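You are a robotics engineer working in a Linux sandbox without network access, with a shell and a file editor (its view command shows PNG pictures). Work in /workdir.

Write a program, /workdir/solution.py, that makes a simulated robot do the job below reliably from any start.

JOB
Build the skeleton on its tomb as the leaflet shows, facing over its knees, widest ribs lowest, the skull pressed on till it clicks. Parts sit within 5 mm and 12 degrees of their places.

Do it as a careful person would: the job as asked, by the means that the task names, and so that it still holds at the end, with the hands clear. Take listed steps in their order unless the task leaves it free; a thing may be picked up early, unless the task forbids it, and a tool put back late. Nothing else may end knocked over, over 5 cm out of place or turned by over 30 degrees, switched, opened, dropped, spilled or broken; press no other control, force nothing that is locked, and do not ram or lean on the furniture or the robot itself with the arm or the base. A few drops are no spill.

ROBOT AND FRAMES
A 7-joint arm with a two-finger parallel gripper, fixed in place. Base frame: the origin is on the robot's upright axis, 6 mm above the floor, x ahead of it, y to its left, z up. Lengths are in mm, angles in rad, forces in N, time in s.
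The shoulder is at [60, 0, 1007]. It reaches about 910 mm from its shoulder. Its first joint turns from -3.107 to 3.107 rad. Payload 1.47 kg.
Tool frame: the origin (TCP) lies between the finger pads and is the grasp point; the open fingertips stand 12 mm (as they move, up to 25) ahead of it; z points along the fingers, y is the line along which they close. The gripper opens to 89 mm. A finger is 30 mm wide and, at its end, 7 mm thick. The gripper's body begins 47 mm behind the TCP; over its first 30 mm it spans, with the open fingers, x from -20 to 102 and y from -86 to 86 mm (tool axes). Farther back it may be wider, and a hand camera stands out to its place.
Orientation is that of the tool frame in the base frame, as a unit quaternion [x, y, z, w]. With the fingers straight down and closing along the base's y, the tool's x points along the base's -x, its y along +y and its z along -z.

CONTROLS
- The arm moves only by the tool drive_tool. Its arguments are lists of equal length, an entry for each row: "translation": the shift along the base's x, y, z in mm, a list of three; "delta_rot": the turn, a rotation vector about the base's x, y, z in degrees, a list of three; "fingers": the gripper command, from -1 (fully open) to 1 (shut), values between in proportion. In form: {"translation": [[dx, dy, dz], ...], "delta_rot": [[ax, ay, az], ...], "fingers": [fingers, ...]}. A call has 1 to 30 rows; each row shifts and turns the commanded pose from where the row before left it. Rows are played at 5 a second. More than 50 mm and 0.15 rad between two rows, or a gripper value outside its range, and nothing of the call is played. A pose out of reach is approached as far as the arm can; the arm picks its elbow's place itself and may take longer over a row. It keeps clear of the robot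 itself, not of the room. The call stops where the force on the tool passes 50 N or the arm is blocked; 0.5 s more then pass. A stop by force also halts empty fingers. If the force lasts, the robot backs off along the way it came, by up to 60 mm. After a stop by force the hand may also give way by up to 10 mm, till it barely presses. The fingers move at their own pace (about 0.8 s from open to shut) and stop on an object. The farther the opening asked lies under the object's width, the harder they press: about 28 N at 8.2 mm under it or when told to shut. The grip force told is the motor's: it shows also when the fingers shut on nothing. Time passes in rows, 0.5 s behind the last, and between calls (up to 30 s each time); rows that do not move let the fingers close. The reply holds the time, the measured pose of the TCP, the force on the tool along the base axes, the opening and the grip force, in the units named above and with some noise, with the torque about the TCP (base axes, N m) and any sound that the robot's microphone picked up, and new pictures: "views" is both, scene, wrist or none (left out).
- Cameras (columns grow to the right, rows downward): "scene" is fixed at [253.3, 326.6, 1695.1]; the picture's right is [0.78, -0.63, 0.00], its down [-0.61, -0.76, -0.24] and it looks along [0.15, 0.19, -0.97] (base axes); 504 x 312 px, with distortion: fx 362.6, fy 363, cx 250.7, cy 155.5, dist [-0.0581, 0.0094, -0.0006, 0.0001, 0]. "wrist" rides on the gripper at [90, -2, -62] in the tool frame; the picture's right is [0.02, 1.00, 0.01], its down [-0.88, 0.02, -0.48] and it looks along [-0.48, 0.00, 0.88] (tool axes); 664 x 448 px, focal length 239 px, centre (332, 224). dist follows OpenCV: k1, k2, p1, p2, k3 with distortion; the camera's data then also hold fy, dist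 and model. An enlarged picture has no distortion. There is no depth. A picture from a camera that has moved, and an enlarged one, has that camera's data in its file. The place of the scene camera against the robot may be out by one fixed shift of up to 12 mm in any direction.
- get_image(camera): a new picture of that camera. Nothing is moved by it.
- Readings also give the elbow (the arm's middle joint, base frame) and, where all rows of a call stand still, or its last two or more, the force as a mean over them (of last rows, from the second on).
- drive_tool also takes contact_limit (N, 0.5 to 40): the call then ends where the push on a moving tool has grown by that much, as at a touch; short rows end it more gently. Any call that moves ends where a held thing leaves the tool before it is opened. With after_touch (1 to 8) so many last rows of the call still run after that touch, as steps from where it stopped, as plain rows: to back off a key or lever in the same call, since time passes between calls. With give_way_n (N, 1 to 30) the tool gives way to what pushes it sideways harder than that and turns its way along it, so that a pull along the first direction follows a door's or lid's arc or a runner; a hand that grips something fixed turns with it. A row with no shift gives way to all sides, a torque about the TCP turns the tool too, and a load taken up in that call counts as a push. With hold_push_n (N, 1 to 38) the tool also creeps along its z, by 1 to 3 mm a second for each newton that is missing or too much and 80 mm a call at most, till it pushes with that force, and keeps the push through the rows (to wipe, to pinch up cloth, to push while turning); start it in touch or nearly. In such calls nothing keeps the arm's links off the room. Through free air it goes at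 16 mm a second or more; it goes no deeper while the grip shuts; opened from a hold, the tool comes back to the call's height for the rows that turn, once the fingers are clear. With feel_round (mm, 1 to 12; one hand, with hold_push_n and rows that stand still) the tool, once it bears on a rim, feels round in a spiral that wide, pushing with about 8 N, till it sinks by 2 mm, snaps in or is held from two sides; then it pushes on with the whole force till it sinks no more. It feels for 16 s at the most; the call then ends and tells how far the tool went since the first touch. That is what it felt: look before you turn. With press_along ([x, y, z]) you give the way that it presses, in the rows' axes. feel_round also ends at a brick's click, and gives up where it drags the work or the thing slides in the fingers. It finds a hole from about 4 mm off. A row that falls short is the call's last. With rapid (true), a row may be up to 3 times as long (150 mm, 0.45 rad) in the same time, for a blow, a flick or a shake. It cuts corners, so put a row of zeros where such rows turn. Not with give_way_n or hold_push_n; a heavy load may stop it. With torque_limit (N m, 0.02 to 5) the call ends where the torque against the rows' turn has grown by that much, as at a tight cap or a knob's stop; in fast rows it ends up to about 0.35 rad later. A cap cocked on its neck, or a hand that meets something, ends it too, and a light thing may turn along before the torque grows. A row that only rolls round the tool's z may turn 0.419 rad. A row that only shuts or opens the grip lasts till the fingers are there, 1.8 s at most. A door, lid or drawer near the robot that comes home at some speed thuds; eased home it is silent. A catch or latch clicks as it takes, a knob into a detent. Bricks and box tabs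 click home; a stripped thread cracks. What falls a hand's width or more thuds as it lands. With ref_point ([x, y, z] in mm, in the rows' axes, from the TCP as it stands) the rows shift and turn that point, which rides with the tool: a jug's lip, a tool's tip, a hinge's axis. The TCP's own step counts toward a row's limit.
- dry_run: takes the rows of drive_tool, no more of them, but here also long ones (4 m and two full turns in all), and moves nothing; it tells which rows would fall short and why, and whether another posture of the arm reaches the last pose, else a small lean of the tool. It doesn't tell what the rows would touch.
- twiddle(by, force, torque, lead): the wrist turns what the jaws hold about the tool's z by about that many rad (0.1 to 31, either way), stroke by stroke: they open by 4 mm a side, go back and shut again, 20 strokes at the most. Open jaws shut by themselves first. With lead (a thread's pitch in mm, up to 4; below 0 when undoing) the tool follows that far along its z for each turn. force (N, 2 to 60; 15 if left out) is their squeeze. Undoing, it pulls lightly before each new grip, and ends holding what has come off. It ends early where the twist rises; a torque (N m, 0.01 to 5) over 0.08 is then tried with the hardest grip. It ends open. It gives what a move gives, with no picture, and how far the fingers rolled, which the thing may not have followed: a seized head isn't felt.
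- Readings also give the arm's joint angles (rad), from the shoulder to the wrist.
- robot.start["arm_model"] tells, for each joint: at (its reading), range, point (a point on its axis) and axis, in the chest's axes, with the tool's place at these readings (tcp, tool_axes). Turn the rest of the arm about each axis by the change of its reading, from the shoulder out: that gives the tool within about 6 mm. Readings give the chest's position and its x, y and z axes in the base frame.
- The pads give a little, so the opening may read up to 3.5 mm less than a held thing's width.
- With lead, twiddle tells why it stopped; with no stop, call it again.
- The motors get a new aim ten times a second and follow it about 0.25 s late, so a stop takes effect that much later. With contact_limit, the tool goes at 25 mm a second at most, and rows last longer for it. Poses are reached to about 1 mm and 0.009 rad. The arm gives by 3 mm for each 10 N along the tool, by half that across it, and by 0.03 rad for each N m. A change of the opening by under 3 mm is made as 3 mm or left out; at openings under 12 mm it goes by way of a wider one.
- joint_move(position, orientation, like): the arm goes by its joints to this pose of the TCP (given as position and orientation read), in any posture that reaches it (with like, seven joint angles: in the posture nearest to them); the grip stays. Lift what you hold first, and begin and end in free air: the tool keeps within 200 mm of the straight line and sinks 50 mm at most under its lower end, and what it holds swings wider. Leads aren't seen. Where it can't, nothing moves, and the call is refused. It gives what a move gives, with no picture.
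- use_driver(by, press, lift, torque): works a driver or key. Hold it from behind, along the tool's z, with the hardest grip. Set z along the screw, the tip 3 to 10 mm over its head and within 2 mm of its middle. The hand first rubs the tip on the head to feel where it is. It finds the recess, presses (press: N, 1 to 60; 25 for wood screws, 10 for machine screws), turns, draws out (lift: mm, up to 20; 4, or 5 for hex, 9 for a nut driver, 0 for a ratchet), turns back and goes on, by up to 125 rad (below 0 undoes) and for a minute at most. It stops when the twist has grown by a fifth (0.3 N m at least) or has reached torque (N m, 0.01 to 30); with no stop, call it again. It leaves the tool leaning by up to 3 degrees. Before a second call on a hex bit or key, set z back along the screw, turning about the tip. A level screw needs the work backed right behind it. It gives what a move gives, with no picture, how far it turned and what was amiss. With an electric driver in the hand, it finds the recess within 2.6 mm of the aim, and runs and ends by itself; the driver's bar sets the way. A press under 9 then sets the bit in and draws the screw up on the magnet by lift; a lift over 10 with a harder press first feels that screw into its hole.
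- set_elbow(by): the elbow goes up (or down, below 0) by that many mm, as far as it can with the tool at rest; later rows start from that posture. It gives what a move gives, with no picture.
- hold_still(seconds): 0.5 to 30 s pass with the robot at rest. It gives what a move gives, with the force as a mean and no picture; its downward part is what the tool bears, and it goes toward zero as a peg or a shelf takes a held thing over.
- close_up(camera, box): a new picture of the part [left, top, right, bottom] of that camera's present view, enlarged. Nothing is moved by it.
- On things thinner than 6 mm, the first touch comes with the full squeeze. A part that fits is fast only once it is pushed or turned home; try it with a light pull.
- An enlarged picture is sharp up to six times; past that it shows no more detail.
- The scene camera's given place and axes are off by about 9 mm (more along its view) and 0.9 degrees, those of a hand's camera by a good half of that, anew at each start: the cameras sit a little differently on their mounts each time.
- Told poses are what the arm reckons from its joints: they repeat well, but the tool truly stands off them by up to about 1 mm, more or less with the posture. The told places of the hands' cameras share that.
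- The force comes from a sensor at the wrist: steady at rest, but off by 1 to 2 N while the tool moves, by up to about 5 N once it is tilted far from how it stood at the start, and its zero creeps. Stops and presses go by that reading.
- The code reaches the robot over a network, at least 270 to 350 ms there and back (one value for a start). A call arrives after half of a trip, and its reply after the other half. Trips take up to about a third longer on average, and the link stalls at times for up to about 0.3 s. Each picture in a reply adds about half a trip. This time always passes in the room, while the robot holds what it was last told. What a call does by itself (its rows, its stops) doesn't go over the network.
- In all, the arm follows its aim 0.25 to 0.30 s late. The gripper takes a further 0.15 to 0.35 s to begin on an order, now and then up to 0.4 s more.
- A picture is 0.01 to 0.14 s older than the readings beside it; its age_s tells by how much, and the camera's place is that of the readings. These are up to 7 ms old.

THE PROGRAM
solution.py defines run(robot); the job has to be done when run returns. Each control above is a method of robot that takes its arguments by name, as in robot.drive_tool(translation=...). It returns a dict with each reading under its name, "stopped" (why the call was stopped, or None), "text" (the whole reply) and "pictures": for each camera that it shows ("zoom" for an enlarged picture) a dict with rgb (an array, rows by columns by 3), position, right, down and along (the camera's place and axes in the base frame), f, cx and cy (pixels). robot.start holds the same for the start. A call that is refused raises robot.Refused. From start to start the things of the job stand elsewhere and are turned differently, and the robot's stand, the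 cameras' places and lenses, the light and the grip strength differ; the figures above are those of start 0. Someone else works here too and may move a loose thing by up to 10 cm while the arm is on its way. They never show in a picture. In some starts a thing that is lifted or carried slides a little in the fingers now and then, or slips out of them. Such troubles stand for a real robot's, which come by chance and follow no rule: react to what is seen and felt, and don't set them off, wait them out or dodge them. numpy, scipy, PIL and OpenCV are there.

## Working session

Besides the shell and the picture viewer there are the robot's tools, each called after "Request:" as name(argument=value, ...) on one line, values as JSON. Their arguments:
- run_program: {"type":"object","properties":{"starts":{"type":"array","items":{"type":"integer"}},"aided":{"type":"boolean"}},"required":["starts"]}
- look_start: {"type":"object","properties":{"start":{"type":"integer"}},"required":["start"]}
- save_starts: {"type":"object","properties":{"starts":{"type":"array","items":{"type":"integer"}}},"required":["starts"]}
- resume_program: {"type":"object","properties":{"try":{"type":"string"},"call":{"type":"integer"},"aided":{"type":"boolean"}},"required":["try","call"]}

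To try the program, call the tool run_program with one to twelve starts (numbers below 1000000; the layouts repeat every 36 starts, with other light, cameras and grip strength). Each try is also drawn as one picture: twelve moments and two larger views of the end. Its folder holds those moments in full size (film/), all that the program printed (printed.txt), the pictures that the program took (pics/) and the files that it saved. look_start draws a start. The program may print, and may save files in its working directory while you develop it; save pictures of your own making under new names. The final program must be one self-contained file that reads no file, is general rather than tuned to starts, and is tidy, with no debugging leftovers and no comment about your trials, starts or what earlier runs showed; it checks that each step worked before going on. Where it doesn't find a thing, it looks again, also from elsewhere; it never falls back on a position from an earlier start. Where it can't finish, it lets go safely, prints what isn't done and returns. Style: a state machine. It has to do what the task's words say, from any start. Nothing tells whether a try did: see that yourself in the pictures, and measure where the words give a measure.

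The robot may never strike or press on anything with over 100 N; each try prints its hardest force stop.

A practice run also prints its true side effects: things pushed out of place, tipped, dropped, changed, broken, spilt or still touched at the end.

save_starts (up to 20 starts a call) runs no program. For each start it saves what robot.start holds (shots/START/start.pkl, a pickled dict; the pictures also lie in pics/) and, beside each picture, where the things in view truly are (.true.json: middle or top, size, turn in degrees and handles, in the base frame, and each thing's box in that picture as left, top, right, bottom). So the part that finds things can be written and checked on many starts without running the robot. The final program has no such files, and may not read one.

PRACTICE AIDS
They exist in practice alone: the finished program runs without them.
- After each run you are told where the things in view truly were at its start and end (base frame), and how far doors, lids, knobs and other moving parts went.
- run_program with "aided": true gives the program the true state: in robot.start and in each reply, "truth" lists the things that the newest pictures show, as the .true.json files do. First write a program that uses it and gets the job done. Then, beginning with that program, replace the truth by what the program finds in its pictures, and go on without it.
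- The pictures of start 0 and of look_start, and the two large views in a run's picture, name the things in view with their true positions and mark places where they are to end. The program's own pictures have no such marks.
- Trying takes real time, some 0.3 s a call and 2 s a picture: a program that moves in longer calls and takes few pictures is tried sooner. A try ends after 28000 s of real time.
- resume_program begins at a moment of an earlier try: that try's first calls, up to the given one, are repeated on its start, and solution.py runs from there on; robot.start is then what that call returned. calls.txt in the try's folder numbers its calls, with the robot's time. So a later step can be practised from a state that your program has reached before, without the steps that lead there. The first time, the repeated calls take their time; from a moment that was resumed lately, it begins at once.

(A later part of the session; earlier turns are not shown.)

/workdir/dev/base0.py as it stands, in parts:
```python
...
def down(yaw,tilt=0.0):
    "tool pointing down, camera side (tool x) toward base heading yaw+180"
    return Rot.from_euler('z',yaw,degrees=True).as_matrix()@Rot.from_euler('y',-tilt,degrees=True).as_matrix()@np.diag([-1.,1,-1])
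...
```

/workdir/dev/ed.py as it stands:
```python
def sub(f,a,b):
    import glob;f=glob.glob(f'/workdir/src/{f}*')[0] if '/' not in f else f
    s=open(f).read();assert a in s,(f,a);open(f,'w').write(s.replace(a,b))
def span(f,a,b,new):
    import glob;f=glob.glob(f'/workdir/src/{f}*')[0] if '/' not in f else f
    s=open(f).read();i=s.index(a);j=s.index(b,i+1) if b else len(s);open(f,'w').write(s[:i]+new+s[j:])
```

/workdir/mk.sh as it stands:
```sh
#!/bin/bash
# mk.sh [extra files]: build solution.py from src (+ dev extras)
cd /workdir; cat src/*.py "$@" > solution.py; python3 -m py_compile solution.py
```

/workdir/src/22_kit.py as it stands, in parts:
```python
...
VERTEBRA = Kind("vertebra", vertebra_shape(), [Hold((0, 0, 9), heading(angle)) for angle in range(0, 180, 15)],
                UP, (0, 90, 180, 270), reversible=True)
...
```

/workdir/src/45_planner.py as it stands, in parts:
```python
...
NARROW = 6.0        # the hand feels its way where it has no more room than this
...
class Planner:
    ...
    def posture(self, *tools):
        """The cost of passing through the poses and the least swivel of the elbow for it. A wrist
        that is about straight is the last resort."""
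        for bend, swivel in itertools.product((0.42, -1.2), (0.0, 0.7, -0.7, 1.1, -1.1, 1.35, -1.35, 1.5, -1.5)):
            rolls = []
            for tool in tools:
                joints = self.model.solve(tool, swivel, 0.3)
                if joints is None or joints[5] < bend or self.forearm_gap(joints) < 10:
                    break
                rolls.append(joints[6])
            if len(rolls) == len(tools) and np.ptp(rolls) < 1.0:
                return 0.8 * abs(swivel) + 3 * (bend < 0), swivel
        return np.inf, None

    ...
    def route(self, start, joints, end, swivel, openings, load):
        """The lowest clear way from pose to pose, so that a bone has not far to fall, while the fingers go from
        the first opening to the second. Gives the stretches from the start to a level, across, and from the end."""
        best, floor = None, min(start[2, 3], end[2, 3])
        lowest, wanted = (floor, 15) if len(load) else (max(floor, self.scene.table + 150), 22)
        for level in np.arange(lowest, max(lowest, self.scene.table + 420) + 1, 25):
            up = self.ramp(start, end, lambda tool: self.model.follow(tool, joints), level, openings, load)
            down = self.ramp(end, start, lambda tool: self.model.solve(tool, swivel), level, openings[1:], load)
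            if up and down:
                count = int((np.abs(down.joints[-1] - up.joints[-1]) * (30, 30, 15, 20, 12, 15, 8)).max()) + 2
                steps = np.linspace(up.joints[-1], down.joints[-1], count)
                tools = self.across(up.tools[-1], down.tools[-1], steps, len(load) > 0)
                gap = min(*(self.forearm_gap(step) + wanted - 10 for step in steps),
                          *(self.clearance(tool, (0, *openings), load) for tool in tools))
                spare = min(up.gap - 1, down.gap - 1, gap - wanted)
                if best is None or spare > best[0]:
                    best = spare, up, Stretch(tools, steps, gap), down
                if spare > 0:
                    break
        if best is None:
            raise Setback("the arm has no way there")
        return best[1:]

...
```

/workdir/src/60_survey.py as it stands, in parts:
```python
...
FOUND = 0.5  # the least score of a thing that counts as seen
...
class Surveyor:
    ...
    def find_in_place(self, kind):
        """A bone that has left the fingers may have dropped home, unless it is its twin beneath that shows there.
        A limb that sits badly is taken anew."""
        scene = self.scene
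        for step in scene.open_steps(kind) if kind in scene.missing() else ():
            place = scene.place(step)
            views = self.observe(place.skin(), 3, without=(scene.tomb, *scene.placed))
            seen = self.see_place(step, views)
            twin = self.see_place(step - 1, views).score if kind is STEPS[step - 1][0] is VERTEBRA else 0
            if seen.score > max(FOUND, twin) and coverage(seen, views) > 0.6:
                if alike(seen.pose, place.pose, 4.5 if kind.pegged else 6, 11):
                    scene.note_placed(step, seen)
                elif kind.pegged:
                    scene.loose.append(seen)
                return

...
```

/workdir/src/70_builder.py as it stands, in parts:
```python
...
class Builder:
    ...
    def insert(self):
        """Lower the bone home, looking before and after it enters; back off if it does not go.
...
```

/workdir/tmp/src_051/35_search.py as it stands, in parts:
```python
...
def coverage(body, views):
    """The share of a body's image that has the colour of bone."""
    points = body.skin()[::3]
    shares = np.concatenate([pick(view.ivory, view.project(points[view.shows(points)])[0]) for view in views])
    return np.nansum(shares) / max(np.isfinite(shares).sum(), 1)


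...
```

```bash
cd /workdir && cp -r src tmp/src_054 && python3 - <<'E'
import sys;sys.path.insert(0,'dev')
from ed import *
sub('45','0.8 * abs(swivel) + 3 * (bend < 0)','0.8 * abs(swivel) + 6 * (bend < 0)')
sub('45','spare = min(up.gap - 1, down.gap - 1, gap - wanted)','spare = min(up.gap - 1, down.gap - 1, gap - NARROW, gap / wanted - 1)')
sub('60','''            if seen.score > max(FOUND, twin) and coverage(seen, views) > 0.6:''','''            if seen.score > (max(FOUND, twin) if kind is VERTEBRA else 0.4) and coverage(seen, views) > 0.6:''')
E
awk 'length>120' src/*.py; ./mk.sh dev/dbg.py; cd dev; (SRC=/workdir/tmp/src_054 timeout 560 python3 p1.py 0 1 2 3 4 5 6 7 8 9 10 11 > /tmp/a.txt &  timeout 560 python3 p1.py 0 1 2 3 4 5 6 7 8 9 10 11 > /tmp/b.txt; wait); cut -c1-230 /tmp/a.txt; echo; cut -c1-230 /tmp/b.txt
```

```text
0 r619 5/6 5/6 40/7s 10/5/4D 0/7D 5/6 0/7 0/7 5/5 10/14 0/11 5/14 48s
1 r475 ASIDE:vert 5/7 5/6 40/9 5/7D 5/7D 15/4 5/7 0/8 5/6 10/14s 0/11 5/14 77s
2 r644 5/4/6s 5/3s 40/8 5/7D 5/7D 25/6 5/7 0/8 NUDGE 5/6 0/14 0/11 0/14 59s
3 r486 5/6 5/6 45/7s 0/8D 5/6D 10/6 5/6 5/6 0/7 0/14 0/11 0/14 43s
4 r632 5/7 5/6 35/9s 5/7D 5/7D 20/5 5/7 5/7 5/6 0/14 20/11/6 5/14/5 127s
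5 r576 5/6 5/6 40/8s 0/8D 0/8D 15/5 5/6 5/6 0/7 0/14 0/11 0/14 41s
6 r577 ASIDE:vert 0/5/4 0/5 5/6/15D 0/8D 5/7D 15/6 5/7 5/7 0/7 10/14 5/11 0/14 75s
7 r438 5/7 5/6 30/7 5/7D 0/8D 45/5/6 5/7 5/7 5/6 10/14s 0/11 0/14 53s

0 r619 5/6 5/6 40/7s 10/5/4D 0/7D 5/6 0/7 0/7 5/5 10/14 0/11 5/14 48s
1 r475 ASIDE:vert 5/7 5/6 40/9 5/7D 5/7D 15/4 5/7 0/8 5/6 10/14s 0/11 5/14 77s
2 r644 5/4/6s 5/3s 40/8 5/7D 5/7D 25/6 5/7 0/8 NUDGE 5/6 0/14 0/11 0/14 59s
3 r486 5/6 5/6 45/7s 0/8D 5/6D 10/6 5/6 5/6 0/7 0/14 0/11 0/14 43s
4 r632 5/7 5/6 35/9s 5/7D 5/7D 20/5 5/7 5/7 5/6 0/14 20/11/6 5/14/5 127s
5 r576 5/6 5/6 40/8s 0/8D 0/8D 15/5 5/6 5/6 0/7 0/14 0/11 0/14 41s
6 r577 ASIDE:vert 0/5/4 0/5 5/6/15D 0/8D 5/7D 15/6 5/7 5/7 0/7 10/14 5/11 0/14 75s
7 r438 5/7 5/6 30/7 5/7D 0/8D 45/5/6 5/7 5/7 5/6 10/14s 0/11 0/14 53s
```

Request:
run_program(starts=[168,169,170,171,172,173,174,175,176,177,178,179])

```text
start 168: the program ran to its end; ended at 1019 s after 494 calls; force stops 0; side effects: none; picture: runs/055_start168/film.png
truly, at the start (base frame, mm): stone tomb middle [405.0, 517.0, 834.0], turned 25.0 degrees; pelvis middle [386.0, 408.0, 757.0], turned -26.0 degrees; vertebra middle [549.0, 309.0, 753.0], turned -64.0 degrees; vertebra middle [299.0, 449.0, 753.0], turned 47.0 degrees; wide rib ring middle [470.0, 343.0, 754.0], turned 156.0 degrees; middle rib ring middle [519.0, 421.0, 754.0], turned 143.0 degrees; narrow rib ring middle [460.0, 243.0, 754.0], turned -158.0 degrees; shoulder bone middle [639.0, 468.0, 754.0], turned 160.0 degrees; skeleton leg middle [221.0, 573.0, 791.0], turned -32.0 degrees; skeleton arm middle [278.0, 626.0, 841.0], turned -32.0 degrees; skeleton leg middle [261.0, 548.0, 791.0], turned -32.0 degrees; skeleton arm middle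 [301.0, 662.0, 841.0], turned -32.0 degrees; skull middle [513.0, 632.0, 770.0], turned -120.0 degrees
truly, at the end (base frame, mm): stone tomb middle [406.0, 517.0, 834.0], turned 25.0 degrees; pelvis middle [400.0, 529.0, 825.0], turned -155.0 degrees; vertebra middle [400.0, 529.0, 840.0], turned -155.0 degrees; vertebra middle [400.0, 530.0, 851.0], turned 117.0 degrees; wide rib ring middle [406.0, 517.0, 863.0], turned 25.0 degrees; middle rib ring middle [405.0, 518.0, 877.0], turned 25.0 degrees; narrow rib ring middle [404.0, 519.0, 890.0], turned 25.0 degrees; shoulder bone middle [399.0, 529.0, 903.0], turned -155.0 degrees; skeleton leg middle [407.0, 467.0, 791.0], turned 25.0 degrees; skeleton arm middle [448.0, 552.0, 934.0], turned 25.0 degrees; skeleton leg middle [444.0, 484.0, 791.0], turned 25.0 degrees; skeleton arm middle [350.0, 506.0, 935.0], turned -155.0 degrees; skull middle [401.0, 527.0, 933.0], turned 27.0 degrees; limb holder middle [281.0, 624.0, 782.0], turned -32.0 degrees; pumpkin knob middle [301.0, 744.0, 763.0], turned 94.0 degrees; battery candle middle [263.0, 798.0, 786.0], turned 84.0 degrees
CARRY: the bone has slipped out
All bones are on the tomb and the skull has clicked.

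start 169: the program ran to its end; ended at 2928 s after 1492 calls; force stops 0; side effects: none; picture: runs/055_start169/film.png
truly, at the start (base frame, mm): stone tomb middle [505.0, 499.0, 826.0], turned -159.0 degrees; pelvis middle [535.0, 262.0, 746.0], turned 84.0 degrees; vertebra middle [433.0, 408.0, 742.0], turned 162.0 degrees; vertebra middle [224.0, 425.0, 742.0], turned -108.0 degrees; wide rib ring middle [333.0, 459.0, 743.0], turned -117.0 degrees; middle rib ring middle [425.0, 320.0, 743.0], turned -119.0 degrees; narrow rib ring middle [496.0, 383.0, 743.0], turned 37.0 degrees; shoulder bone middle [647.0, 419.0, 743.0], turned -57.0 degrees; skeleton leg middle [220.0, 547.0, 781.0], turned -69.0 degrees; skeleton arm middle [300.0, 557.0, 833.0], turned -69.0 degrees; skeleton leg middle [238.0, 502.0, 781.0], turned -69.0 degrees; skeleton arm middle [341.0, 573.0, 833.0], turned -69.0 degrees; skull middle [288.0, 352.0, 760.0], turned 4.0 degrees; limb holder middle [301.0, 553.0, 772.0], turned -69.0 degrees
truly, at the end (base frame, mm): stone tomb middle [501.0, 491.0, 826.0], turned -151.0 degrees; pelvis middle [507.0, 479.0, 817.0], turned -151.0 degrees; vertebra middle [508.0, 479.0, 843.0], turned -64.0 degrees; vertebra middle [508.0, 479.0, 832.0], turned 122.0 degrees; wide rib ring middle [501.0, 492.0, 856.0], turned -151.0 degrees; middle rib ring middle [501.0, 491.0, 870.0], turned -152.0 degrees; narrow rib ring middle [502.0, 490.0, 884.0], turned -151.0 degrees; shoulder bone middle [507.0, 479.0, 898.0], turned 29.0 degrees; skeleton leg middle [459.0, 523.0, 781.0], turned -151.0 degrees; skeleton arm middle [557.0, 506.0, 930.0], turned 29.0 degrees; skeleton leg middle [496.0, 543.0, 781.0], turned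 -151.0 degrees; skeleton arm middle [458.0, 452.0, 930.0], turned -151.0 degrees; skull middle [506.0, 482.0, 929.0], turned -152.0 degrees; skeleton leaflet middle [680.0, 628.0, 868.0], turned -56.0 degrees
INSERT: the leg is no longer in the fingers
CHOOSE: no leg is found
CHOOSE: no leg is found
ADAPT: the leg has slid too far in the fingers
CARRY: the bone has slipped out
All bones are on the tomb and the skull has clicked.

start 170: the program ran to its end; ended at 904 s after 422 calls; force stops 0; side effects: none; picture: runs/055_start170/film.png
truly, at the start (base frame, mm): stone tomb middle [372.0, 284.0, 839.0], turned 30.0 degrees; pelvis middle [191.0, 319.0, 755.0], turned 79.0 degrees; vertebra middle [553.0, 349.0, 750.0], turned 92.0 degrees; vertebra middle [325.0, 138.0, 750.0], turned -165.0 degrees; wide rib ring middle [484.0, 238.0, 751.0], turned -169.0 degrees; middle rib ring middle [476.0, 444.0, 751.0], turned -48.0 degrees; narrow rib ring middle [614.0, 354.0, 751.0], turned 41.0 degrees; shoulder bone middle [374.0, 158.0, 751.0], turned 154.0 degrees; skeleton leg middle [291.0, 428.0, 791.0], turned -37.0 degrees; skeleton arm middle [357.0, 481.0, 846.0], turned -37.0 degrees; skeleton leg middle [331.0, 397.0, 792.0], turned -37.0 degrees; skeleton arm middle [386.0, 518.0, 846.0], turned -37.0 degrees; skull middle [152.0, 493.0, 768.0], turned -100.0 degrees; limb holder middle [360.0, 478.0, 781.0], turned -37.0 degrees
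truly, at the end (base frame, mm): stone tomb middle [372.0, 284.0, 839.0], turned 30.0 degrees; pelvis middle [365.0, 297.0, 829.0], turned 30.0 degrees; vertebra middle [364.0, 296.0, 846.0], turned 120.0 degrees; vertebra middle [364.0, 297.0, 857.0], turned 30.0 degrees; wide rib ring middle [371.0, 284.0, 870.0], turned 30.0 degrees; middle rib ring middle [371.0, 284.0, 885.0], turned 30.0 degrees; narrow rib ring middle [370.0, 286.0, 900.0], turned 30.0 degrees; shoulder bone middle [364.0, 296.0, 915.0], turned 30.0 degrees; skeleton leg middle [378.0, 229.0, 792.0], turned 30.0 degrees; skeleton arm middle [312.0, 267.0, 949.0], turned -150.0 degrees; skeleton leg middle [416.0, 251.0, 792.0], turned 30.0 degrees; skeleton arm middle [416.0, 326.0, 949.0], turned 30.0 degrees; skull middle [366.0, 294.0, 948.0], turned 31.0 degrees; limb holder middle [360.0, 477.0, 781.0], turned -37.0 degrees; pumpkin knob middle [187.0, 621.0, 758.0], turned 117.0 degrees
All bones are on the tomb and the skull has clicked.

start 171: the program ran to its end; ended at 1052 s after 523 calls; force stops 0; side effects: none; picture: runs/055_start171/film.png
truly, at the start (base frame, mm): stone tomb middle [334.0, 387.0, 840.0], turned -41.0 degrees; pelvis middle [375.0, 201.0, 756.0], turned 126.0 degrees; vertebra middle [494.0, 475.0, 751.0], turned -95.0 degrees; vertebra middle [139.0, 392.0, 751.0], turned -169.0 degrees; wide rib ring middle [307.0, 277.0, 753.0], turned 15.0 degrees; middle rib ring middle [460.0, 298.0, 753.0], turned -103.0 degrees; narrow rib ring middle [63.0, 626.0, 753.0], turned -10.0 degrees; shoulder bone middle [420.0, 519.0, 752.0], turned 54.0 degrees; skeleton leg middle [159.0, 531.0, 793.0], turned -38.0 degrees; skeleton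 arm middle [226.0, 583.0, 847.0], turned -38.0 degrees; skeleton leg middle [199.0, 500.0, 793.0], turned -38.0 degrees; skeleton arm middle [254.0, 620.0, 847.0], turned -38.0 degrees; skull middle [103.0, 437.0, 770.0], turned 155.0 degrees; limb holder middle [229.0, 580.0, 783.0], turned -38.0 degrees; skeleton leaflet middle [528.0, 680.0, 869.0], turned -54.0 degrees
truly, at the end (base frame, mm): stone tomb middle [334.0, 387.0, 840.0], turned -41.0 degrees; pelvis middle [344.0, 399.0, 830.0], turned -40.0 degrees; vertebra middle [343.0, 399.0, 858.0], turned 49.0 degrees; vertebra middle [344.0, 399.0, 846.0], turned -37.0 degrees; wide rib ring middle [334.0, 387.0, 871.0], turned -41.0 degrees; middle rib ring middle [335.0, 389.0, 886.0], turned -41.0 degrees; narrow rib ring middle [335.0, 389.0, 901.0], turned -41.0 degrees; shoulder bone middle [343.0, 399.0, 915.0], turned -41.0 degrees; skeleton leg middle [285.0, 364.0, 793.0], turned -41.0 degrees; skeleton arm middle [388.0, 360.0, 949.0], turned -41.0 degrees; skeleton leg middle [318.0, 335.0, 793.0], turned -41.0 degrees; skeleton arm middle [299.0, 438.0, 949.0], turned 139.0 degrees; skull middle [341.0, 396.0, 948.0], turned -41.0 degrees; limb holder middle [229.0, 580.0, 783.0], turned -38.0 degrees; pumpkin knob middle [99.0, 727.0, 760.0], turned 136.0 degrees
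GRIP: the fingers did not close on the vertebra
All bones are on the tomb and the skull has clicked.

start 172: the program ran to its end; ended at 1493 s after 784 calls; force stops 0; side effects: none; picture: runs/055_start172/film.png
truly, at the start (base frame, mm): stone tomb middle [402.0, 283.0, 819.0], turned -57.0 degrees; pelvis middle [293.0, 250.0, 744.0], turned -58.0 degrees; vertebra middle [550.0, 254.0, 740.0], turned -69.0 degrees; vertebra middle [267.0, 355.0, 740.0], turned 41.0 degrees; wide rib ring middle [404.0, 111.0, 741.0], turned -35.0 degrees; middle rib ring middle [470.0, 473.0, 741.0], turned 33.0 degrees; narrow rib ring middle [133.0, 413.0, 741.0], turned -152.0 degrees; shoulder bone middle [208.0, 321.0, 741.0], turned 132.0 degrees; skeleton leg middle [251.0, 495.0, 777.0], turned -46.0 degrees; skeleton arm middle [317.0, 532.0, 825.0], turned -46.0 degrees; skeleton leg middle [282.0, 462.0, 777.0], turned -46.0 degrees; skeleton arm middle [347.0, 560.0, 825.0], turned -46.0 degrees; skull middle [202.0, 568.0, 756.0], turned -45.0 degrees; battery candle middle [173.0, 663.0, 772.0], turned 81.0 degrees; limb holder middle [319.0, 529.0, 768.0], turned -46.0 degrees; pumpkin knob middle [263.0, 611.0, 750.0], turned 102.0 degrees
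truly, at the end (base frame, mm): stone tomb middle [402.0, 283.0, 819.0], turned -57.0 degrees; pelvis middle [414.0, 290.0, 810.0], turned 123.0 degrees; vertebra middle [414.0, 290.0, 835.0], turned -147.0 degrees; vertebra middle [413.0, 290.0, 825.0], turned -57.0 degrees; wide rib ring middle [403.0, 283.0, 847.0], turned -57.0 degrees; middle rib ring middle [403.0, 284.0, 860.0], turned 123.0 degrees; narrow rib ring middle [405.0, 285.0, 873.0], turned -57.0 degrees; shoulder bone middle [414.0, 291.0, 886.0], turned -57.0 degrees; skeleton leg middle [354.0, 275.0, 777.0], turned -57.0 degrees; skeleton arm middle [385.0, 335.0, 917.0], turned 123.0 degrees; skeleton leg middle [376.0, 242.0, 777.0], turned -57.0 degrees; skeleton arm middle [442.0, 246.0, 917.0], turned -57.0 degrees; skull middle [411.0, 289.0, 915.0], turned -57.0 degrees
CARRY: the bone has slipped out
CARRY: the bone has slipped out
LEAVE: the arm is no longer as it was
All bones are on the tomb and the skull has clicked.

start 173: the program ran to its end; ended at 849 s after 431 calls; force stops 0; side effects: none; picture: runs/055_start173/film.png
truly, at the start (base frame, mm): stone tomb middle [368.0, 369.0, 831.0], turned -25.0 degrees; pelvis middle [486.0, 383.0, 756.0], turned 92.0 degrees; vertebra middle [417.0, 242.0, 752.0], turned 91.0 degrees; vertebra middle [75.0, 415.0, 752.0], turned -8.0 degrees; wide rib ring middle [362.0, 203.0, 753.0], turned 169.0 degrees; middle rib ring middle [274.0, 333.0, 753.0], turned -28.0 degrees; narrow rib ring middle [166.0, 375.0, 753.0], turned -169.0 degrees; shoulder bone middle [341.0, 257.0, 753.0], turned -130.0 degrees; skeleton leg middle [176.0, 557.0, 789.0], turned -54.0 degrees; skeleton arm middle [246.0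, 584.0, 837.0], turned -54.0 degrees; skeleton leg middle [203.0, 520.0, 789.0], turned -54.0 degrees; skeleton arm middle [279.0, 609.0, 837.0], turned -54.0 degrees; skull middle [367.0, 534.0, 768.0], turned -28.0 degrees; limb holder middle [248.0, 581.0, 780.0], turned -54.0 degrees
truly, at the end (base frame, mm): stone tomb middle [369.0, 369.0, 831.0], turned -25.0 degrees; pelvis middle [374.0, 381.0, 822.0], turned -25.0 degrees; wide rib ring middle [369.0, 369.0, 859.0], turned -25.0 degrees; middle rib ring middle [369.0, 370.0, 872.0], turned -25.0 degrees; narrow rib ring middle [370.0, 372.0, 885.0], turned -25.0 degrees; shoulder bone middle [375.0, 381.0, 898.0], turned 155.0 degrees; skeleton leg middle [332.0, 337.0, 789.0], turned -25.0 degrees; skeleton arm middle [422.0, 359.0, 928.0], turned -25.0 degrees; skeleton leg middle [368.0, 321.0, 789.0], turned -25.0 degrees; skeleton arm middle [326.0, 403.0, 928.0], turned 155.0 degrees; skull middle [373.0, 379.0, 927.0], turned -25.0 degrees; limb holder middle [248.0, 581.0, 780.0], turned -54.0 degrees
All bones are on the tomb and the skull has clicked.

start 174: the program ran to its end; ended at 1226 s after 583 calls; force stops 0; side effects: none; picture: runs/055_start174/film.png
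truly, at the start (base frame, mm): stone tomb middle [358.0, 464.0, 837.0], turned -113.0 degrees; pelvis middle [367.0, 294.0, 756.0], turned -63.0 degrees; vertebra middle [482.0, 513.0, 751.0], turned 158.0 degrees; vertebra middle [137.0, 544.0, 751.0], turned -126.0 degrees; wide rib ring middle [277.0, 345.0, 753.0], turned 118.0 degrees; middle rib ring middle [421.0, 393.0, 753.0], turned 120.0 degrees; narrow rib ring middle [454.0, 450.0, 753.0], turned -123.0 degrees; shoulder bone middle [527.0, 430.0, 752.0], turned -122.0 degrees; skeleton leg middle [215.0, 566.0, 791.0], turned -29.0 degrees; skeleton arm middle [271.0, 626.0, 843.0], turned -29.0 degrees; skeleton leg middle [258.0, 543.0, 791.0], turned -29.0 degrees; skeleton arm middle [292.0, 665.0, 843.0], turned -29.0 degrees; skull middle [154.0, 450.0, 769.0], turned 95.0 degrees
truly, at the end (base frame, mm): stone tomb middle [358.0, 463.0, 837.0], turned -114.0 degrees; pelvis middle [372.0, 457.0, 827.0], turned -114.0 degrees; vertebra middle [372.0, 457.0, 843.0], turned -23.0 degrees; vertebra middle [371.0, 457.0, 854.0], turned 68.0 degrees; wide rib ring middle [358.0, 463.0, 867.0], turned -114.0 degrees; middle rib ring middle [359.0, 462.0, 881.0], turned -114.0 degrees; narrow rib ring middle [361.0, 462.0, 896.0], turned -114.0 degrees; shoulder bone middle [372.0, 457.0, 909.0], turned -114.0 degrees; skeleton leg middle [323.0, 502.0, 791.0], turned -114.0 degrees; skeleton arm middle [395.0, 509.0, 942.0], turned 66.0 degrees; skeleton leg middle [306.0, 463.0, 791.0], turned -114.0 degrees; skeleton arm middle [348.0, 404.0, 942.0], turned -114.0 degrees; skull middle [369.0, 458.0, 941.0], turned -113.0 degrees; skeleton leaflet middle [524.0, 727.0, 889.0], turned -40.0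 degrees
INSERT: the pelvis does not go home
All bones are on the tomb and the skull has clicked.

start 175: the program ran to its end; ended at 825 s after 415 calls; force stops 0; side effects: none; picture: runs/055_start175/film.png
truly, at the start (base frame, mm): stone tomb middle [436.0, 394.0, 829.0], turned 16.0 degrees; pelvis middle [324.0, 324.0, 754.0], turned 118.0 degrees; vertebra middle [373.0, 275.0, 750.0], turned 143.0 degrees; vertebra middle [596.0, 327.0, 750.0], turned -45.0 degrees; wide rib ring middle [370.0, 610.0, 751.0], turned -54.0 degrees; middle rib ring middle [475.0, 168.0, 751.0], turned 149.0 degrees; narrow rib ring middle [486.0, 514.0, 751.0], turned 142.0 degrees; shoulder bone middle [588.0, 394.0, 751.0], turned 20.0 degrees; skeleton leg middle [278.0, 465.0, 787.0], turned -39.0 degrees; skeleton arm middle [339.0, 509.0, 835.0], turned -39.0 degrees; skeleton leg middle [313.0, 436.0, 787.0], turned -39.0 degrees; skeleton arm middle [365.0, 541.0, 835.0], turned -39.0 degrees; skull middle [529.0, 312.0, 766.0], turned 46.0 degrees; limb holder middle [341.0, 506.0, 778.0], turned -39.0 degrees
truly, at the end (base frame, mm): stone tomb middle [436.0, 394.0, 829.0], turned 16.0 degrees; pelvis middle [432.0, 407.0, 820.0], turned -164.0 degrees; vertebra middle [432.0, 407.0, 835.0], turned -74.0 degrees; wide rib ring middle [436.0, 394.0, 857.0], turned 16.0 degrees; middle rib ring middle [436.0, 395.0, 870.0], turned 16.0 degrees; narrow rib ring middle [435.0, 397.0, 883.0], turned 16.0 degrees; shoulder bone middle [432.0, 407.0, 896.0], turned 16.0 degrees; skeleton leg middle [429.0, 346.0, 787.0], turned 16.0 degrees; skeleton arm middle [382.0, 392.0, 926.0], turned -164.0 degrees; skeleton leg middle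 [467.0, 357.0, 787.0], turned 16.0 degrees; skeleton arm middle [483.0, 421.0, 926.0], turned 16.0 degrees; skull middle [433.0, 404.0, 925.0], turned 17.0 degrees
All bones are on the tomb and the skull has clicked.

start 176: the program ran to its end; ended at 1251 s after 602 calls; force stops 0; side effects: none; picture: runs/055_start176/film.png
truly, at the start (base frame, mm): stone tomb middle [398.0, 485.0, 831.0], turned -119.0 degrees; pelvis middle [546.0, 543.0, 748.0], turned -48.0 degrees; vertebra middle [608.0, 496.0, 743.0], turned 54.0 degrees; vertebra middle [525.0, 450.0, 743.0], turned 66.0 degrees; wide rib ring middle [552.0, 386.0, 745.0], turned -110.0 degrees; middle rib ring middle [443.0, 310.0, 745.0], turned 64.0 degrees; narrow rib ring middle [484.0, 384.0, 745.0], turned 74.0 degrees; shoulder bone middle [466.0, 609.0, 744.0], turned 100.0 degrees; skeleton leg middle [244.0, 530.0, 784.0], turned -33.0 degrees; skeleton arm middle [305.0, 586.0, 837.0], turned -33.0 degrees; skeleton leg middle [286.0, 503.0, 784.0], turned -33.0 degrees; skeleton arm middle [330.0, 625.0, 837.0], turned -33.0 degrees; skull middle [358.0, 354.0, 761.0], turned -153.0 degrees; limb holder middle [308.0, 584.0, 774.0], turned -33.0 degrees
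truly, at the end (base frame, mm): stone tomb middle [418.0, 465.0, 831.0], turned -119.0 degrees; pelvis middle [431.0, 458.0, 821.0], turned -119.0 degrees; vertebra middle [431.0, 458.0, 837.0], turned -29.0 degrees; wide rib ring middle [418.0, 465.0, 861.0], turned -119.0 degrees; middle rib ring middle [419.0, 464.0, 876.0], turned -119.0 degrees; narrow rib ring middle [421.0, 463.0, 891.0], turned -119.0 degrees; shoulder bone middle [431.0, 457.0, 905.0], turned -119.0 degrees; skeleton leg middle [386.0, 508.0, 784.0], turned -119.0 degrees; skeleton arm middle [460.0, 508.0, 938.0], turned 61.0 degrees; skeleton leg middle [365.0, 469.0, 784.0], turned -119.0 degrees; skeleton arm middle [403.0, 406.0, 938.0], turned -119.0 degrees; skull middle [428.0, 459.0, 937.0], turned -119.0 degrees; limb holder middle [308.0, 584.0, 774.0], turned -33.0 degrees; pumpkin knob middle [219.0, 725.0, 753.0], turned -174.0 degrees; battery candle middle [138.0, 750.0, 776.0], turned 144.0 degrees; lantern roof middle [341.0, 830.0, 771.0], turned -90.0 degrees
APPROACH: the shoulder bone is no longer as it was
All bones are on the tomb and the skull has clicked.

start 177: the program ran to its end; ended at 1568 s after 804 calls; force stops 0; side effects: none; picture: runs/055_start177/film.png
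truly, at the start (base frame, mm): stone tomb middle [470.0, 407.0, 839.0], turned 149.0 degrees; pelvis middle [453.0, 277.0, 759.0], turned 30.0 degrees; vertebra middle [273.0, 534.0, 755.0], turned -23.0 degrees; vertebra middle [510.0, 177.0, 755.0], turned -123.0 degrees; wide rib ring middle [509.0, 528.0, 756.0], turned -84.0 degrees; middle rib ring middle [584.0, 332.0, 756.0], turned -103.0 degrees; narrow rib ring middle [620.0, 267.0, 756.0], turned 136.0 degrees; shoulder bone middle [713.0, 369.0, 756.0], turned 78.0 degrees; skeleton leg middle [354.0, 565.0, 794.0], turned -29.0 degrees; skeleton arm middle [410.0, 623.0, 845.0], turned -29.0 degrees; skeleton leg middle [396.0, 542.0, 794.0], turned -29.0 degrees; skeleton arm middle [431.0, 661.0, 845.0], turned -29.0 degrees; skull middle [585.0, 472.0, 772.0], turned -54.0 degrees
truly, at the end (base frame, mm): stone tomb middle [470.0, 407.0, 839.0], turned 149.0 degrees; pelvis middle [463.0, 395.0, 830.0], turned -31.0 degrees; vertebra middle [463.0, 395.0, 856.0], turned 151.0 degrees; vertebra middle [463.0, 395.0, 845.0], turned -29.0 degrees; wide rib ring middle [470.0, 407.0, 868.0], turned 149.0 degrees; middle rib ring middle [469.0, 406.0, 882.0], turned 150.0 degrees; narrow rib ring middle [469.0, 405.0, 896.0], turned 150.0 degrees; shoulder bone middle [463.0, 394.0, 910.0], turned 149.0 degrees; skeleton leg middle [513.0, 437.0, 794.0], turned 149.0 degrees; skeleton arm middle [414.0, 423.0, 942.0], turned 149.0 degrees; skeleton leg middle [476.0, 458.0, 794.0], turned 149.0 degrees; skeleton arm middle [511.0, 366.0, 942.0], turned -31.0 degrees; skull middle [465.0, 397.0, 941.0], turned 150.0 degrees; limb holder middle [411.0, 621.0, 784.0], turned -29.0 degrees; pumpkin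 knob middle [356.0, 711.0, 763.0], turned 121.0 degrees; battery candle middle [312.0, 765.0, 782.0], turned 152.0 degrees
CARRY: the hand was stopped on its way
RECOVER: the hand was stopped on its way
RECOVER: the hand was stopped on its way
RECOVER: the hand was stopped on its way
All bones are on the tomb and the skull has clicked.

start 178: the program ran to its end; ended at 1327 s after 709 calls; force stops 0; side effects: none; picture: runs/055_start178/film.png
truly, at the start (base frame, mm): stone tomb middle [289.0, 450.0, 831.0], turned -51.0 degrees; pelvis middle [397.0, 396.0, 754.0], turned 78.0 degrees; vertebra middle [463.0, 380.0, 749.0], turned 83.0 degrees; vertebra middle [211.0, 323.0, 749.0], turned 97.0 degrees; wide rib ring middle [384.0, 200.0, 751.0], turned -134.0 degrees; middle rib ring middle [266.0, 353.0, 751.0], turned 74.0 degrees; narrow rib ring middle [377.0, 563.0, 751.0], turned 176.0 degrees; shoulder bone middle [412.0, 276.0, 750.0], turned 141.0 degrees; skeleton leg middle [162.0, 538.0, 788.0], turned -48.0 degrees; skeleton arm middle [231.0, 573.0, 837.0], turned -48.0 degrees; skeleton leg middle [193.0, 503.0, 788.0], turned -48.0 degrees; skeleton arm middle [263.0, 602.0, 837.0], turned -48.0 degrees; skull middle [137.0, 621.0, 767.0], turned 175.0 degrees
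truly, at the end (base frame, mm): stone tomb middle [289.0, 450.0, 831.0], turned -51.0 degrees; pelvis middle [299.0, 459.0, 822.0], turned 129.0 degrees; vertebra middle [299.0, 459.0, 848.0], turned -51.0 degrees; vertebra middle [299.0, 459.0, 837.0], turned 37.0 degrees; wide rib ring middle [288.0, 450.0, 860.0], turned -51.0 degrees; middle rib ring middle [290.0, 451.0, 874.0], turned -50.0 degrees; narrow rib ring middle [291.0, 452.0, 887.0], turned -50.0 degrees; shoulder bone middle [300.0, 459.0, 901.0], turned -51.0 degrees; skeleton leg middle [240.0, 437.0, 788.0], turned -51.0 degrees; skeleton arm middle [265.0, 501.0, 932.0], turned 129.0 degrees; skeleton leg middle [266.0, 405.0, 788.0], turned -51.0 degrees; skeleton arm middle [334.0, 416.0, 932.0], turned -51.0 degrees; skull middle [297.0, 457.0, 931.0], turned -51.0 degrees; limb holder middle [233.0, 570.0, 778.0], turned -48.0 degrees
CHOOSE: no vertebra is found
CARRY: the bone has slipped out
APPROACH: the shoulder bone is no longer as it was
All bones are on the tomb and the skull has clicked.

start 179: the program ran to its end; ended at 893 s after 455 calls; force stops 0; side effects: none; picture: runs/055_start179/film.png
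truly, at the start (base frame, mm): stone tomb middle [424.0, 418.0, 835.0], turned -64.0 degrees; pelvis middle [201.0, 391.0, 757.0], turned 29.0 degrees; vertebra middle [509.0, 352.0, 753.0], turned 92.0 degrees; vertebra middle [283.0, 333.0, 753.0], turned 21.0 degrees; wide rib ring middle [386.0, 187.0, 754.0], turned 126.0 degrees; middle rib ring middle [435.0, 289.0, 754.0], turned -79.0 degrees; narrow rib ring middle [109.0, 551.0, 754.0], turned 33.0 degrees; shoulder bone middle [572.0, 314.0, 754.0], turned 34.0 degrees; skeleton leg middle [252.0, 494.0, 791.0], turned -26.0 degrees; skeleton arm middle [303.0, 554.0, 842.0], turned -26.0 degrees; skeleton leg middle [294.0, 473.0, 791.0], turned -26.0 degrees; skeleton arm middle [322.0, 593.0, 842.0], turned -26.0 degrees; skull middle [349.0, 281.0, 770.0], turned 51.0 degrees
truly, at the end (base frame, mm): stone tomb middle [424.0, 418.0, 835.0], turned -64.0 degrees; pelvis middle [436.0, 424.0, 826.0], turned -65.0 degrees; vertebra middle [436.0, 424.0, 841.0], turned -68.0 degrees; vertebra middle [436.0, 424.0, 852.0], turned -64.0 degrees; wide rib ring middle [424.0, 417.0, 864.0], turned -64.0 degrees; middle rib ring middle [425.0, 418.0, 878.0], turned -64.0 degrees; narrow rib ring middle [426.0, 419.0, 892.0], turned -64.0 degrees; shoulder bone middle [437.0, 424.0, 906.0], turned -64.0 degrees; skeleton leg middle [373.0, 416.0, 791.0], turned -64.0 degrees; skeleton arm middle [413.0, 473.0, 937.0], turned 116.0 degrees; skeleton leg middle [391.0, 379.0, 791.0], turned -64.0 degrees; skeleton arm middle [460.0, 374.0, 937.0], turned -64.0 degrees; skull middle [434.0, 422.0, 936.0], turned -64.0 degrees; limb holder middle [305.0, 551.0, 782.0], turned -26.0 degrees; pumpkin knob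 middle [221.0, 673.0, 761.0], turned 117.0 degrees; battery candle middle [112.0, 722.0, 782.0], turned 153.0 degrees
All bones are on the tomb and the skull has clicked.
```

```bash
cd /workdir && grep -n -B14 -A36 -m1 "stopped on its way" runs/055_start177/log.txt | cut -c1-230; echo ......; grep -n -B45 -m1 "does not go home" runs/055_start174/log.txt | grep -v "fitted" | cut -c1-200; grep -n "plan pelvis" runs/055_start174/log.txt
```

```text
120-   fit#59 see_place leg 0.97 d [-0.   0.2 -4.2] r [-3.5  2.8  5. ] 
121-[266s c140] CHOOSE step 2
122-   cpu 5.5
123-   plan pelvis w 21.4 mid [ 0.   0.  19.3] lean 30/30 sw 1.5/0.0 aside 38 to 2 cost 3.59 x [0.9 0.  0.5]
124-[266s c140] APPROACH step 2
125-     travel [512. 435. 900.] -> [421. 259. 828.] lean 30 (1.5,) want [-1.    0.62  1.5   2.57 -1.72  0.51  1.37] got [-1.66 -0.21  2.05  2.46 -1.78 -0.23  1.79] c145
126-   fit#60 measure_loose pelvis 0.92 d [ 0.3 -0.   0.1] r [0. 0. 0.] 
127-[282s c146] GRIP step 2
128-   drive True err [0.2 0.8 0.5] F [0.2 0.1 0. ] op 32.0
129-   drive True err [0.1 0.8 0.5] F [0.  0.1 0.1] op 21.4
130-[290s c149] CARRY step 2
131-   KEY c186 out of reach, approached as far as the arm can : row 9 (row 9: joint 6, 7 at its end (1 is at the shoulder); short by 18.0 mm and 0.0 rad)
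132-   drive False err [-25.2 -91.3  25.9] F [ 0.3  0.  -0.3] op 21.1
133-     travel [445. 274. 801.] -> [423. 419. 971.] lean 30 (0.0,) want [ 1.05  0.27  0.    1.75 -0.57  1.19  1.82] got [-1.41 -1.55  0.94  1.9  -1.66 -1.66  3.06] c186
134:  !! Setback('the hand was stopped on its way')
135-[360s c186] RECOVER step 2
136-   drive True err [ 0.   0.  -0.2] F [ 0.2  0.1 -0.3] op 21.1
137-   KEY c193 out of reach, approached as far as the arm can : row 1 (row 1: joint 6, 7 at its end (1 is at the shoulder); short by 22.0 mm and 0.0 rad)
138-   drive False err [ 32.6 -52.8 116. ] F [ 0.   0.2 -0.3] op 21.1
139-     travel [ 397.  326. 1017.] -> [320. 448. 826.] lean 10 () want [ 1.06  0.27  0.    2.2  -0.1   0.51  0.38] got [-1.42 -1.5   0.93  1.85 -1.7  -1.66  3.06] c193
140-  !! Setback('the hand was stopped on its way')
141-[374s c193] RECOVER step 2
142-   drive True err [0.  0.1 0. ] F [ 0.   0.2 -0.2] op 21.1
143-   KEY c200 out of reach, approached as far as the arm can : row 1 (row 1: joint 6, 7 at its end (1 is at the shoulder); short by 22.0 mm and 0.0 rad)
144-   drive False err [ 31.6 -52.5 137.2] F [ 0.4  0.1 -0.2] op 21.1
145-     travel [ 398.  325. 1038.] -> [320. 448. 826.] lean 10 () want [ 1.06  0.27  0.    2.2  -0.1   0.51  0.38] got [-1.42 -1.44  0.92  1.81 -1.74 -1.66  3.06] c200
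146-  !! Setback('the hand was stopped on its way')
147-[389s c200] RECOVER step 2
148-   drive True err [0. 0. 0.] F [ 0.4  0.1 -0.2] op 21.1
149-   KEY c207 out of reach, approached as far as the arm can : row 1 (row 1: joint 6, 7 at its end (1 is at the shoulder); short by 22.0 mm and 0.0 rad)
150-   drive False err [ 32.4 -52.8 157.6] F [ 0.2 -0.2 -0.2] op 21.1
151-     travel [ 398.  322. 1059.] -> [320. 448. 826.] lean 10 () want [ 1.06  0.27  0.    2.2  -0.1   0.51  0.38] got [-1.43 -1.38  0.91  1.76 -1.77 -1.66  3.06] c207
152-  !! Setback('the hand was stopped on its way')
153-[402s c207] RECOVER step 2
154-   drive True err [ 0.  -0.1  0. ] F [ 0.3 -0.2 -0.2] op 21.1
155-   KEY c212 out of reach, approached as far as the arm can : row 3 (row 3: joint 6, 7 at its end (1 is at the shoulder); short by 3.0 mm and 0.017 rad)
156-   drive False err [-0.2 -1.8 -1.6] F [ 0.3  0.  -0.5] op 21.1
157-   STOP stopped in row 5: the held thing left the tool; the commanded pose is now the measured one
158-   KEY c213 heard : thud
159-   KEY c213 stopped in row 5 : the held thing left the tool; the commanded pose is now the measured one
160-   drive False err [ 0.4 -0.8 -0.6] F [ 0.3 -0.1 -0.1] op 0.0
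161-   drive True err [0.  0.  0.2] F [ 0.3 -0.1 -0.1] op 30.0
162-   KEY c215 out of reach, approached as far as the arm can : row 3 (row 3: joint 6, 7 at its end (1 is at the shoulder); short by 9.0 mm and 0.017 rad)
163-   drive False err [ 11.9  -0.9 -21.5] F [ 0.3  0.2 -0.1] op 30.0
164-[418s c215] SURVEY step 2
165-     travel [ 390.  316. 1090.] -> [ 423.  426. 1042.] lean 30 () want [ 0.86 -0.08  0.    2.12 -0.    0.58  0.  ] got [ 0.75 -0.08  0.11  2.12  0.01  0.58 -0.01] c219
166-     travel [ 423.  426. 1042.] -> [ 543.  241. 1042.] lean 30 () want [ 0.46 -0.14  0.    2.19 -0.    0.57  0.  ] got [ 0.53 -0.14 -0.07  2.19 -0.02  0.57  0.01] c223
167-     travel [ 543.  241. 1042.] -> [ 389.  227. 1042.] lean 10 () want [ 0.7  -0.28  0.    2.13 -0.18  1.29  1.54] got [ 0.66 -0.29  0.04  2.13 -0.17  1.28  1.53] c227
168-     travel [ 390.  227. 1042.] -> [ 315.  333. 1042.] lean 0 () want [ 0.92 -0.2   0.    2.04 -0.    1.3   2.09] got [ 0.86 -0.2   0.05  2.04  0.01  1.31  2.09] c231
169-     travel [ 316.  333. 1042.] -> [ 309.  313. 1042.] lean 30 () want [ 0.9  -0.65  0.    2.6  -0.    0.67  0.  ] got [ 0.89 -0.65  0.01  2.6   0.01  0.67 -0.01] c235
170-     travel [ 309.  314. 1042.] -> [ 209.  540. 1042.] lean 30 () want [ 1.3  -0.08  0.    2.12 -0.    0.58  0.  ] got [ 1.26 -0.07  0.04  2.11  0.01  0.58 -0.01] c239
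......
469-   KEY c209 stopped in row 22 : the force on the tool changed by as much as was asked; the commanded pose now lies on the row's line, as far along as the tool got
470-   drive False err [ 0.8  0.2 30.7] F [3.2 1.8 0.5] op 59.1
471-   KEY c210 stopped in row 3 : the force on the tool changed by as much as was asked; the commanded pose now lies on the row's line, as far along as the tool got
472-   drive False err [ 0.7  0.2 30.7] F [3.  2.  0.1] op 59.1
473-   cpu 7.6
474-[424s c212] AIM step 2
477-   fit#372 measure_box tomb 0.96 d [ 0.5 -0.9  0. ] r [ 0.  0. -1.] 
478-[424s c214] INSERT step 2
481-   drive True err [0.3 0.  0.1] F [ 0.6  0.3 -0.1] op 59.1
484-   KEY c221 stopped in row 21 : the force on the tool changed by as much as was asked; the commanded pose now lies on the row's line, as far along as the tool got
485-   drive False err [ 0.1  0.2 31.8] F [ 0.1 -0.6  0.5] op 59.1
486-   KEY c222 stopped in row 3 : the force on the tool changed by as much as was asked; the commanded pose now lies on the row's line, as far along as the tool got
487-   drive False err [ 0.1  0.3 31.7] F [ 0.5 -0.1 -0.1] op 59.1
488:  !! Setback('the pelvis does not go home')
123:   plan pelvis w 56.8 mid [ 0.   0.  13.1] lean 30/30 sw 0.7/0.0 aside 21 to 2 cost 4.29 x [0.  0.9 0.5]
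517:   plan pelvis w 56.8 mid [ 0.   0.  13.1] lean 30/30 sw 0.7/0.0 aside 21 to 2 cost 3.91 x [ 0.  -0.9  0.5]
```

```bash
cd /workdir && grep -n -B9 -A1 "slipped out" runs/055_start172/log.txt | cut -c1-200 | head -30; grep -n "spot.*middle\|plan middle" runs/055_start172/log.txt | cut -c1-160
```

```text
228-   fit#96 measure_loose middle rib ring 0.93 d [-0.1  0.2  0.2] r [0.  0.  0.1] 
229-[508s c253] GRIP step 6
230-   drive True err [ 0.5  0.1 -0.1] F [ 0.5  0.1 -0.2] op 55.5
231-   drive True err [0.5 0.1 0.2] F [ 0.4  0.1 -0.2] op 45.0
232-[516s c256] CARRY step 6
233-   STOP stopped in row 6: the held thing left the tool; the commanded pose is now the measured one
234-   KEY c261 stopped in row 6 : the held thing left the tool; the commanded pose is now the measured one
235-   drive False err [ 54.1 128.7 -55.1] F [ 0.5  0.5 -0.6] op 32.9
236-     travel [472. 471. 778.] -> [389. 274. 940.] lean 0 (0.0,) want [ 0.69 -0.11  0.    2.24  0.    1.01  0.11] got [0.81 0.36 0.   1.81 0.   0.96 0.23] c261
237:  !! Setback('the bone has slipped out')
238-[525s c261] RECOVER step 6
--
407-[998s c510] GRIP step 10
408-   drive True err [ 0.1  0.1 -0.3] F [ 0.5  0.5 -0.1] op 20.8
409-   drive True err [ 0.   0.2 -0.1] F [0.4 0.6 0. ] op 9.3
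410-[1014s c517] CARRY step 10
411-   STOP stopped in row 7: the held thing left the tool; the commanded pose is now the measured one
412-   KEY c523 heard : thud
413-   KEY c523 stopped in row 7 : the held thing left the tool; the commanded pose is now the measured one
414-   drive False err [-5.1 19.4  0.6] F [0.2 0.7 0. ] op 0.0
415-     travel [326. 521. 864.] -> [369. 357. 960.] lean 1 (0.0,) want [ 0.86  0.    0.    2.07 -0.01  1.06  1.86] got [ 0.95  0.03 -0.05  2.03 -0.01  1.05  1.9 ] c523
416:  !! Setback('the bone has slipped out')
417-[1028s c523] RECOVER step 10
27:   spot [170.7 665.9 734.1] middle rib ring 0.25 [162.6 657.5 734.1] yaw 119 lean 0
37:   spot [462.7 477.9 734.1] middle rib ring 0.86 [463.5 483.2 734.2] yaw 32 lean 0
225:   plan middle rib ring w 45.1 mid [ 0.   0.  16.1] lean 0/0 sw 0.0/0.0 aside 15 to 6 cost 2.14 x [0. 1. 0.]
260:   spot [430.7 389.9 734.1] middle rib ring 0.82 [421.  388.6 767.2] yaw 122 lean 90
263:   plan middle rib ring w 45.1 mid [ 0.   0.  14.7] lean 25/31 sw 0.0/0.0 aside 21 to None cost 4.88 x [ 0.  -0.4  0.9]
298:   spot [ 66.7 513.9 734.1] middle rib ring 0.89 [ 65.9 511.7 734.3] yaw 123 lean 0
301:   plan middle rib ring w 45.1 mid [ 0.   0.  16.1] lean 0/0 sw 0.0/0.0 aside 15 to 6 cost 2.14 x [0. 1. 0.]
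```

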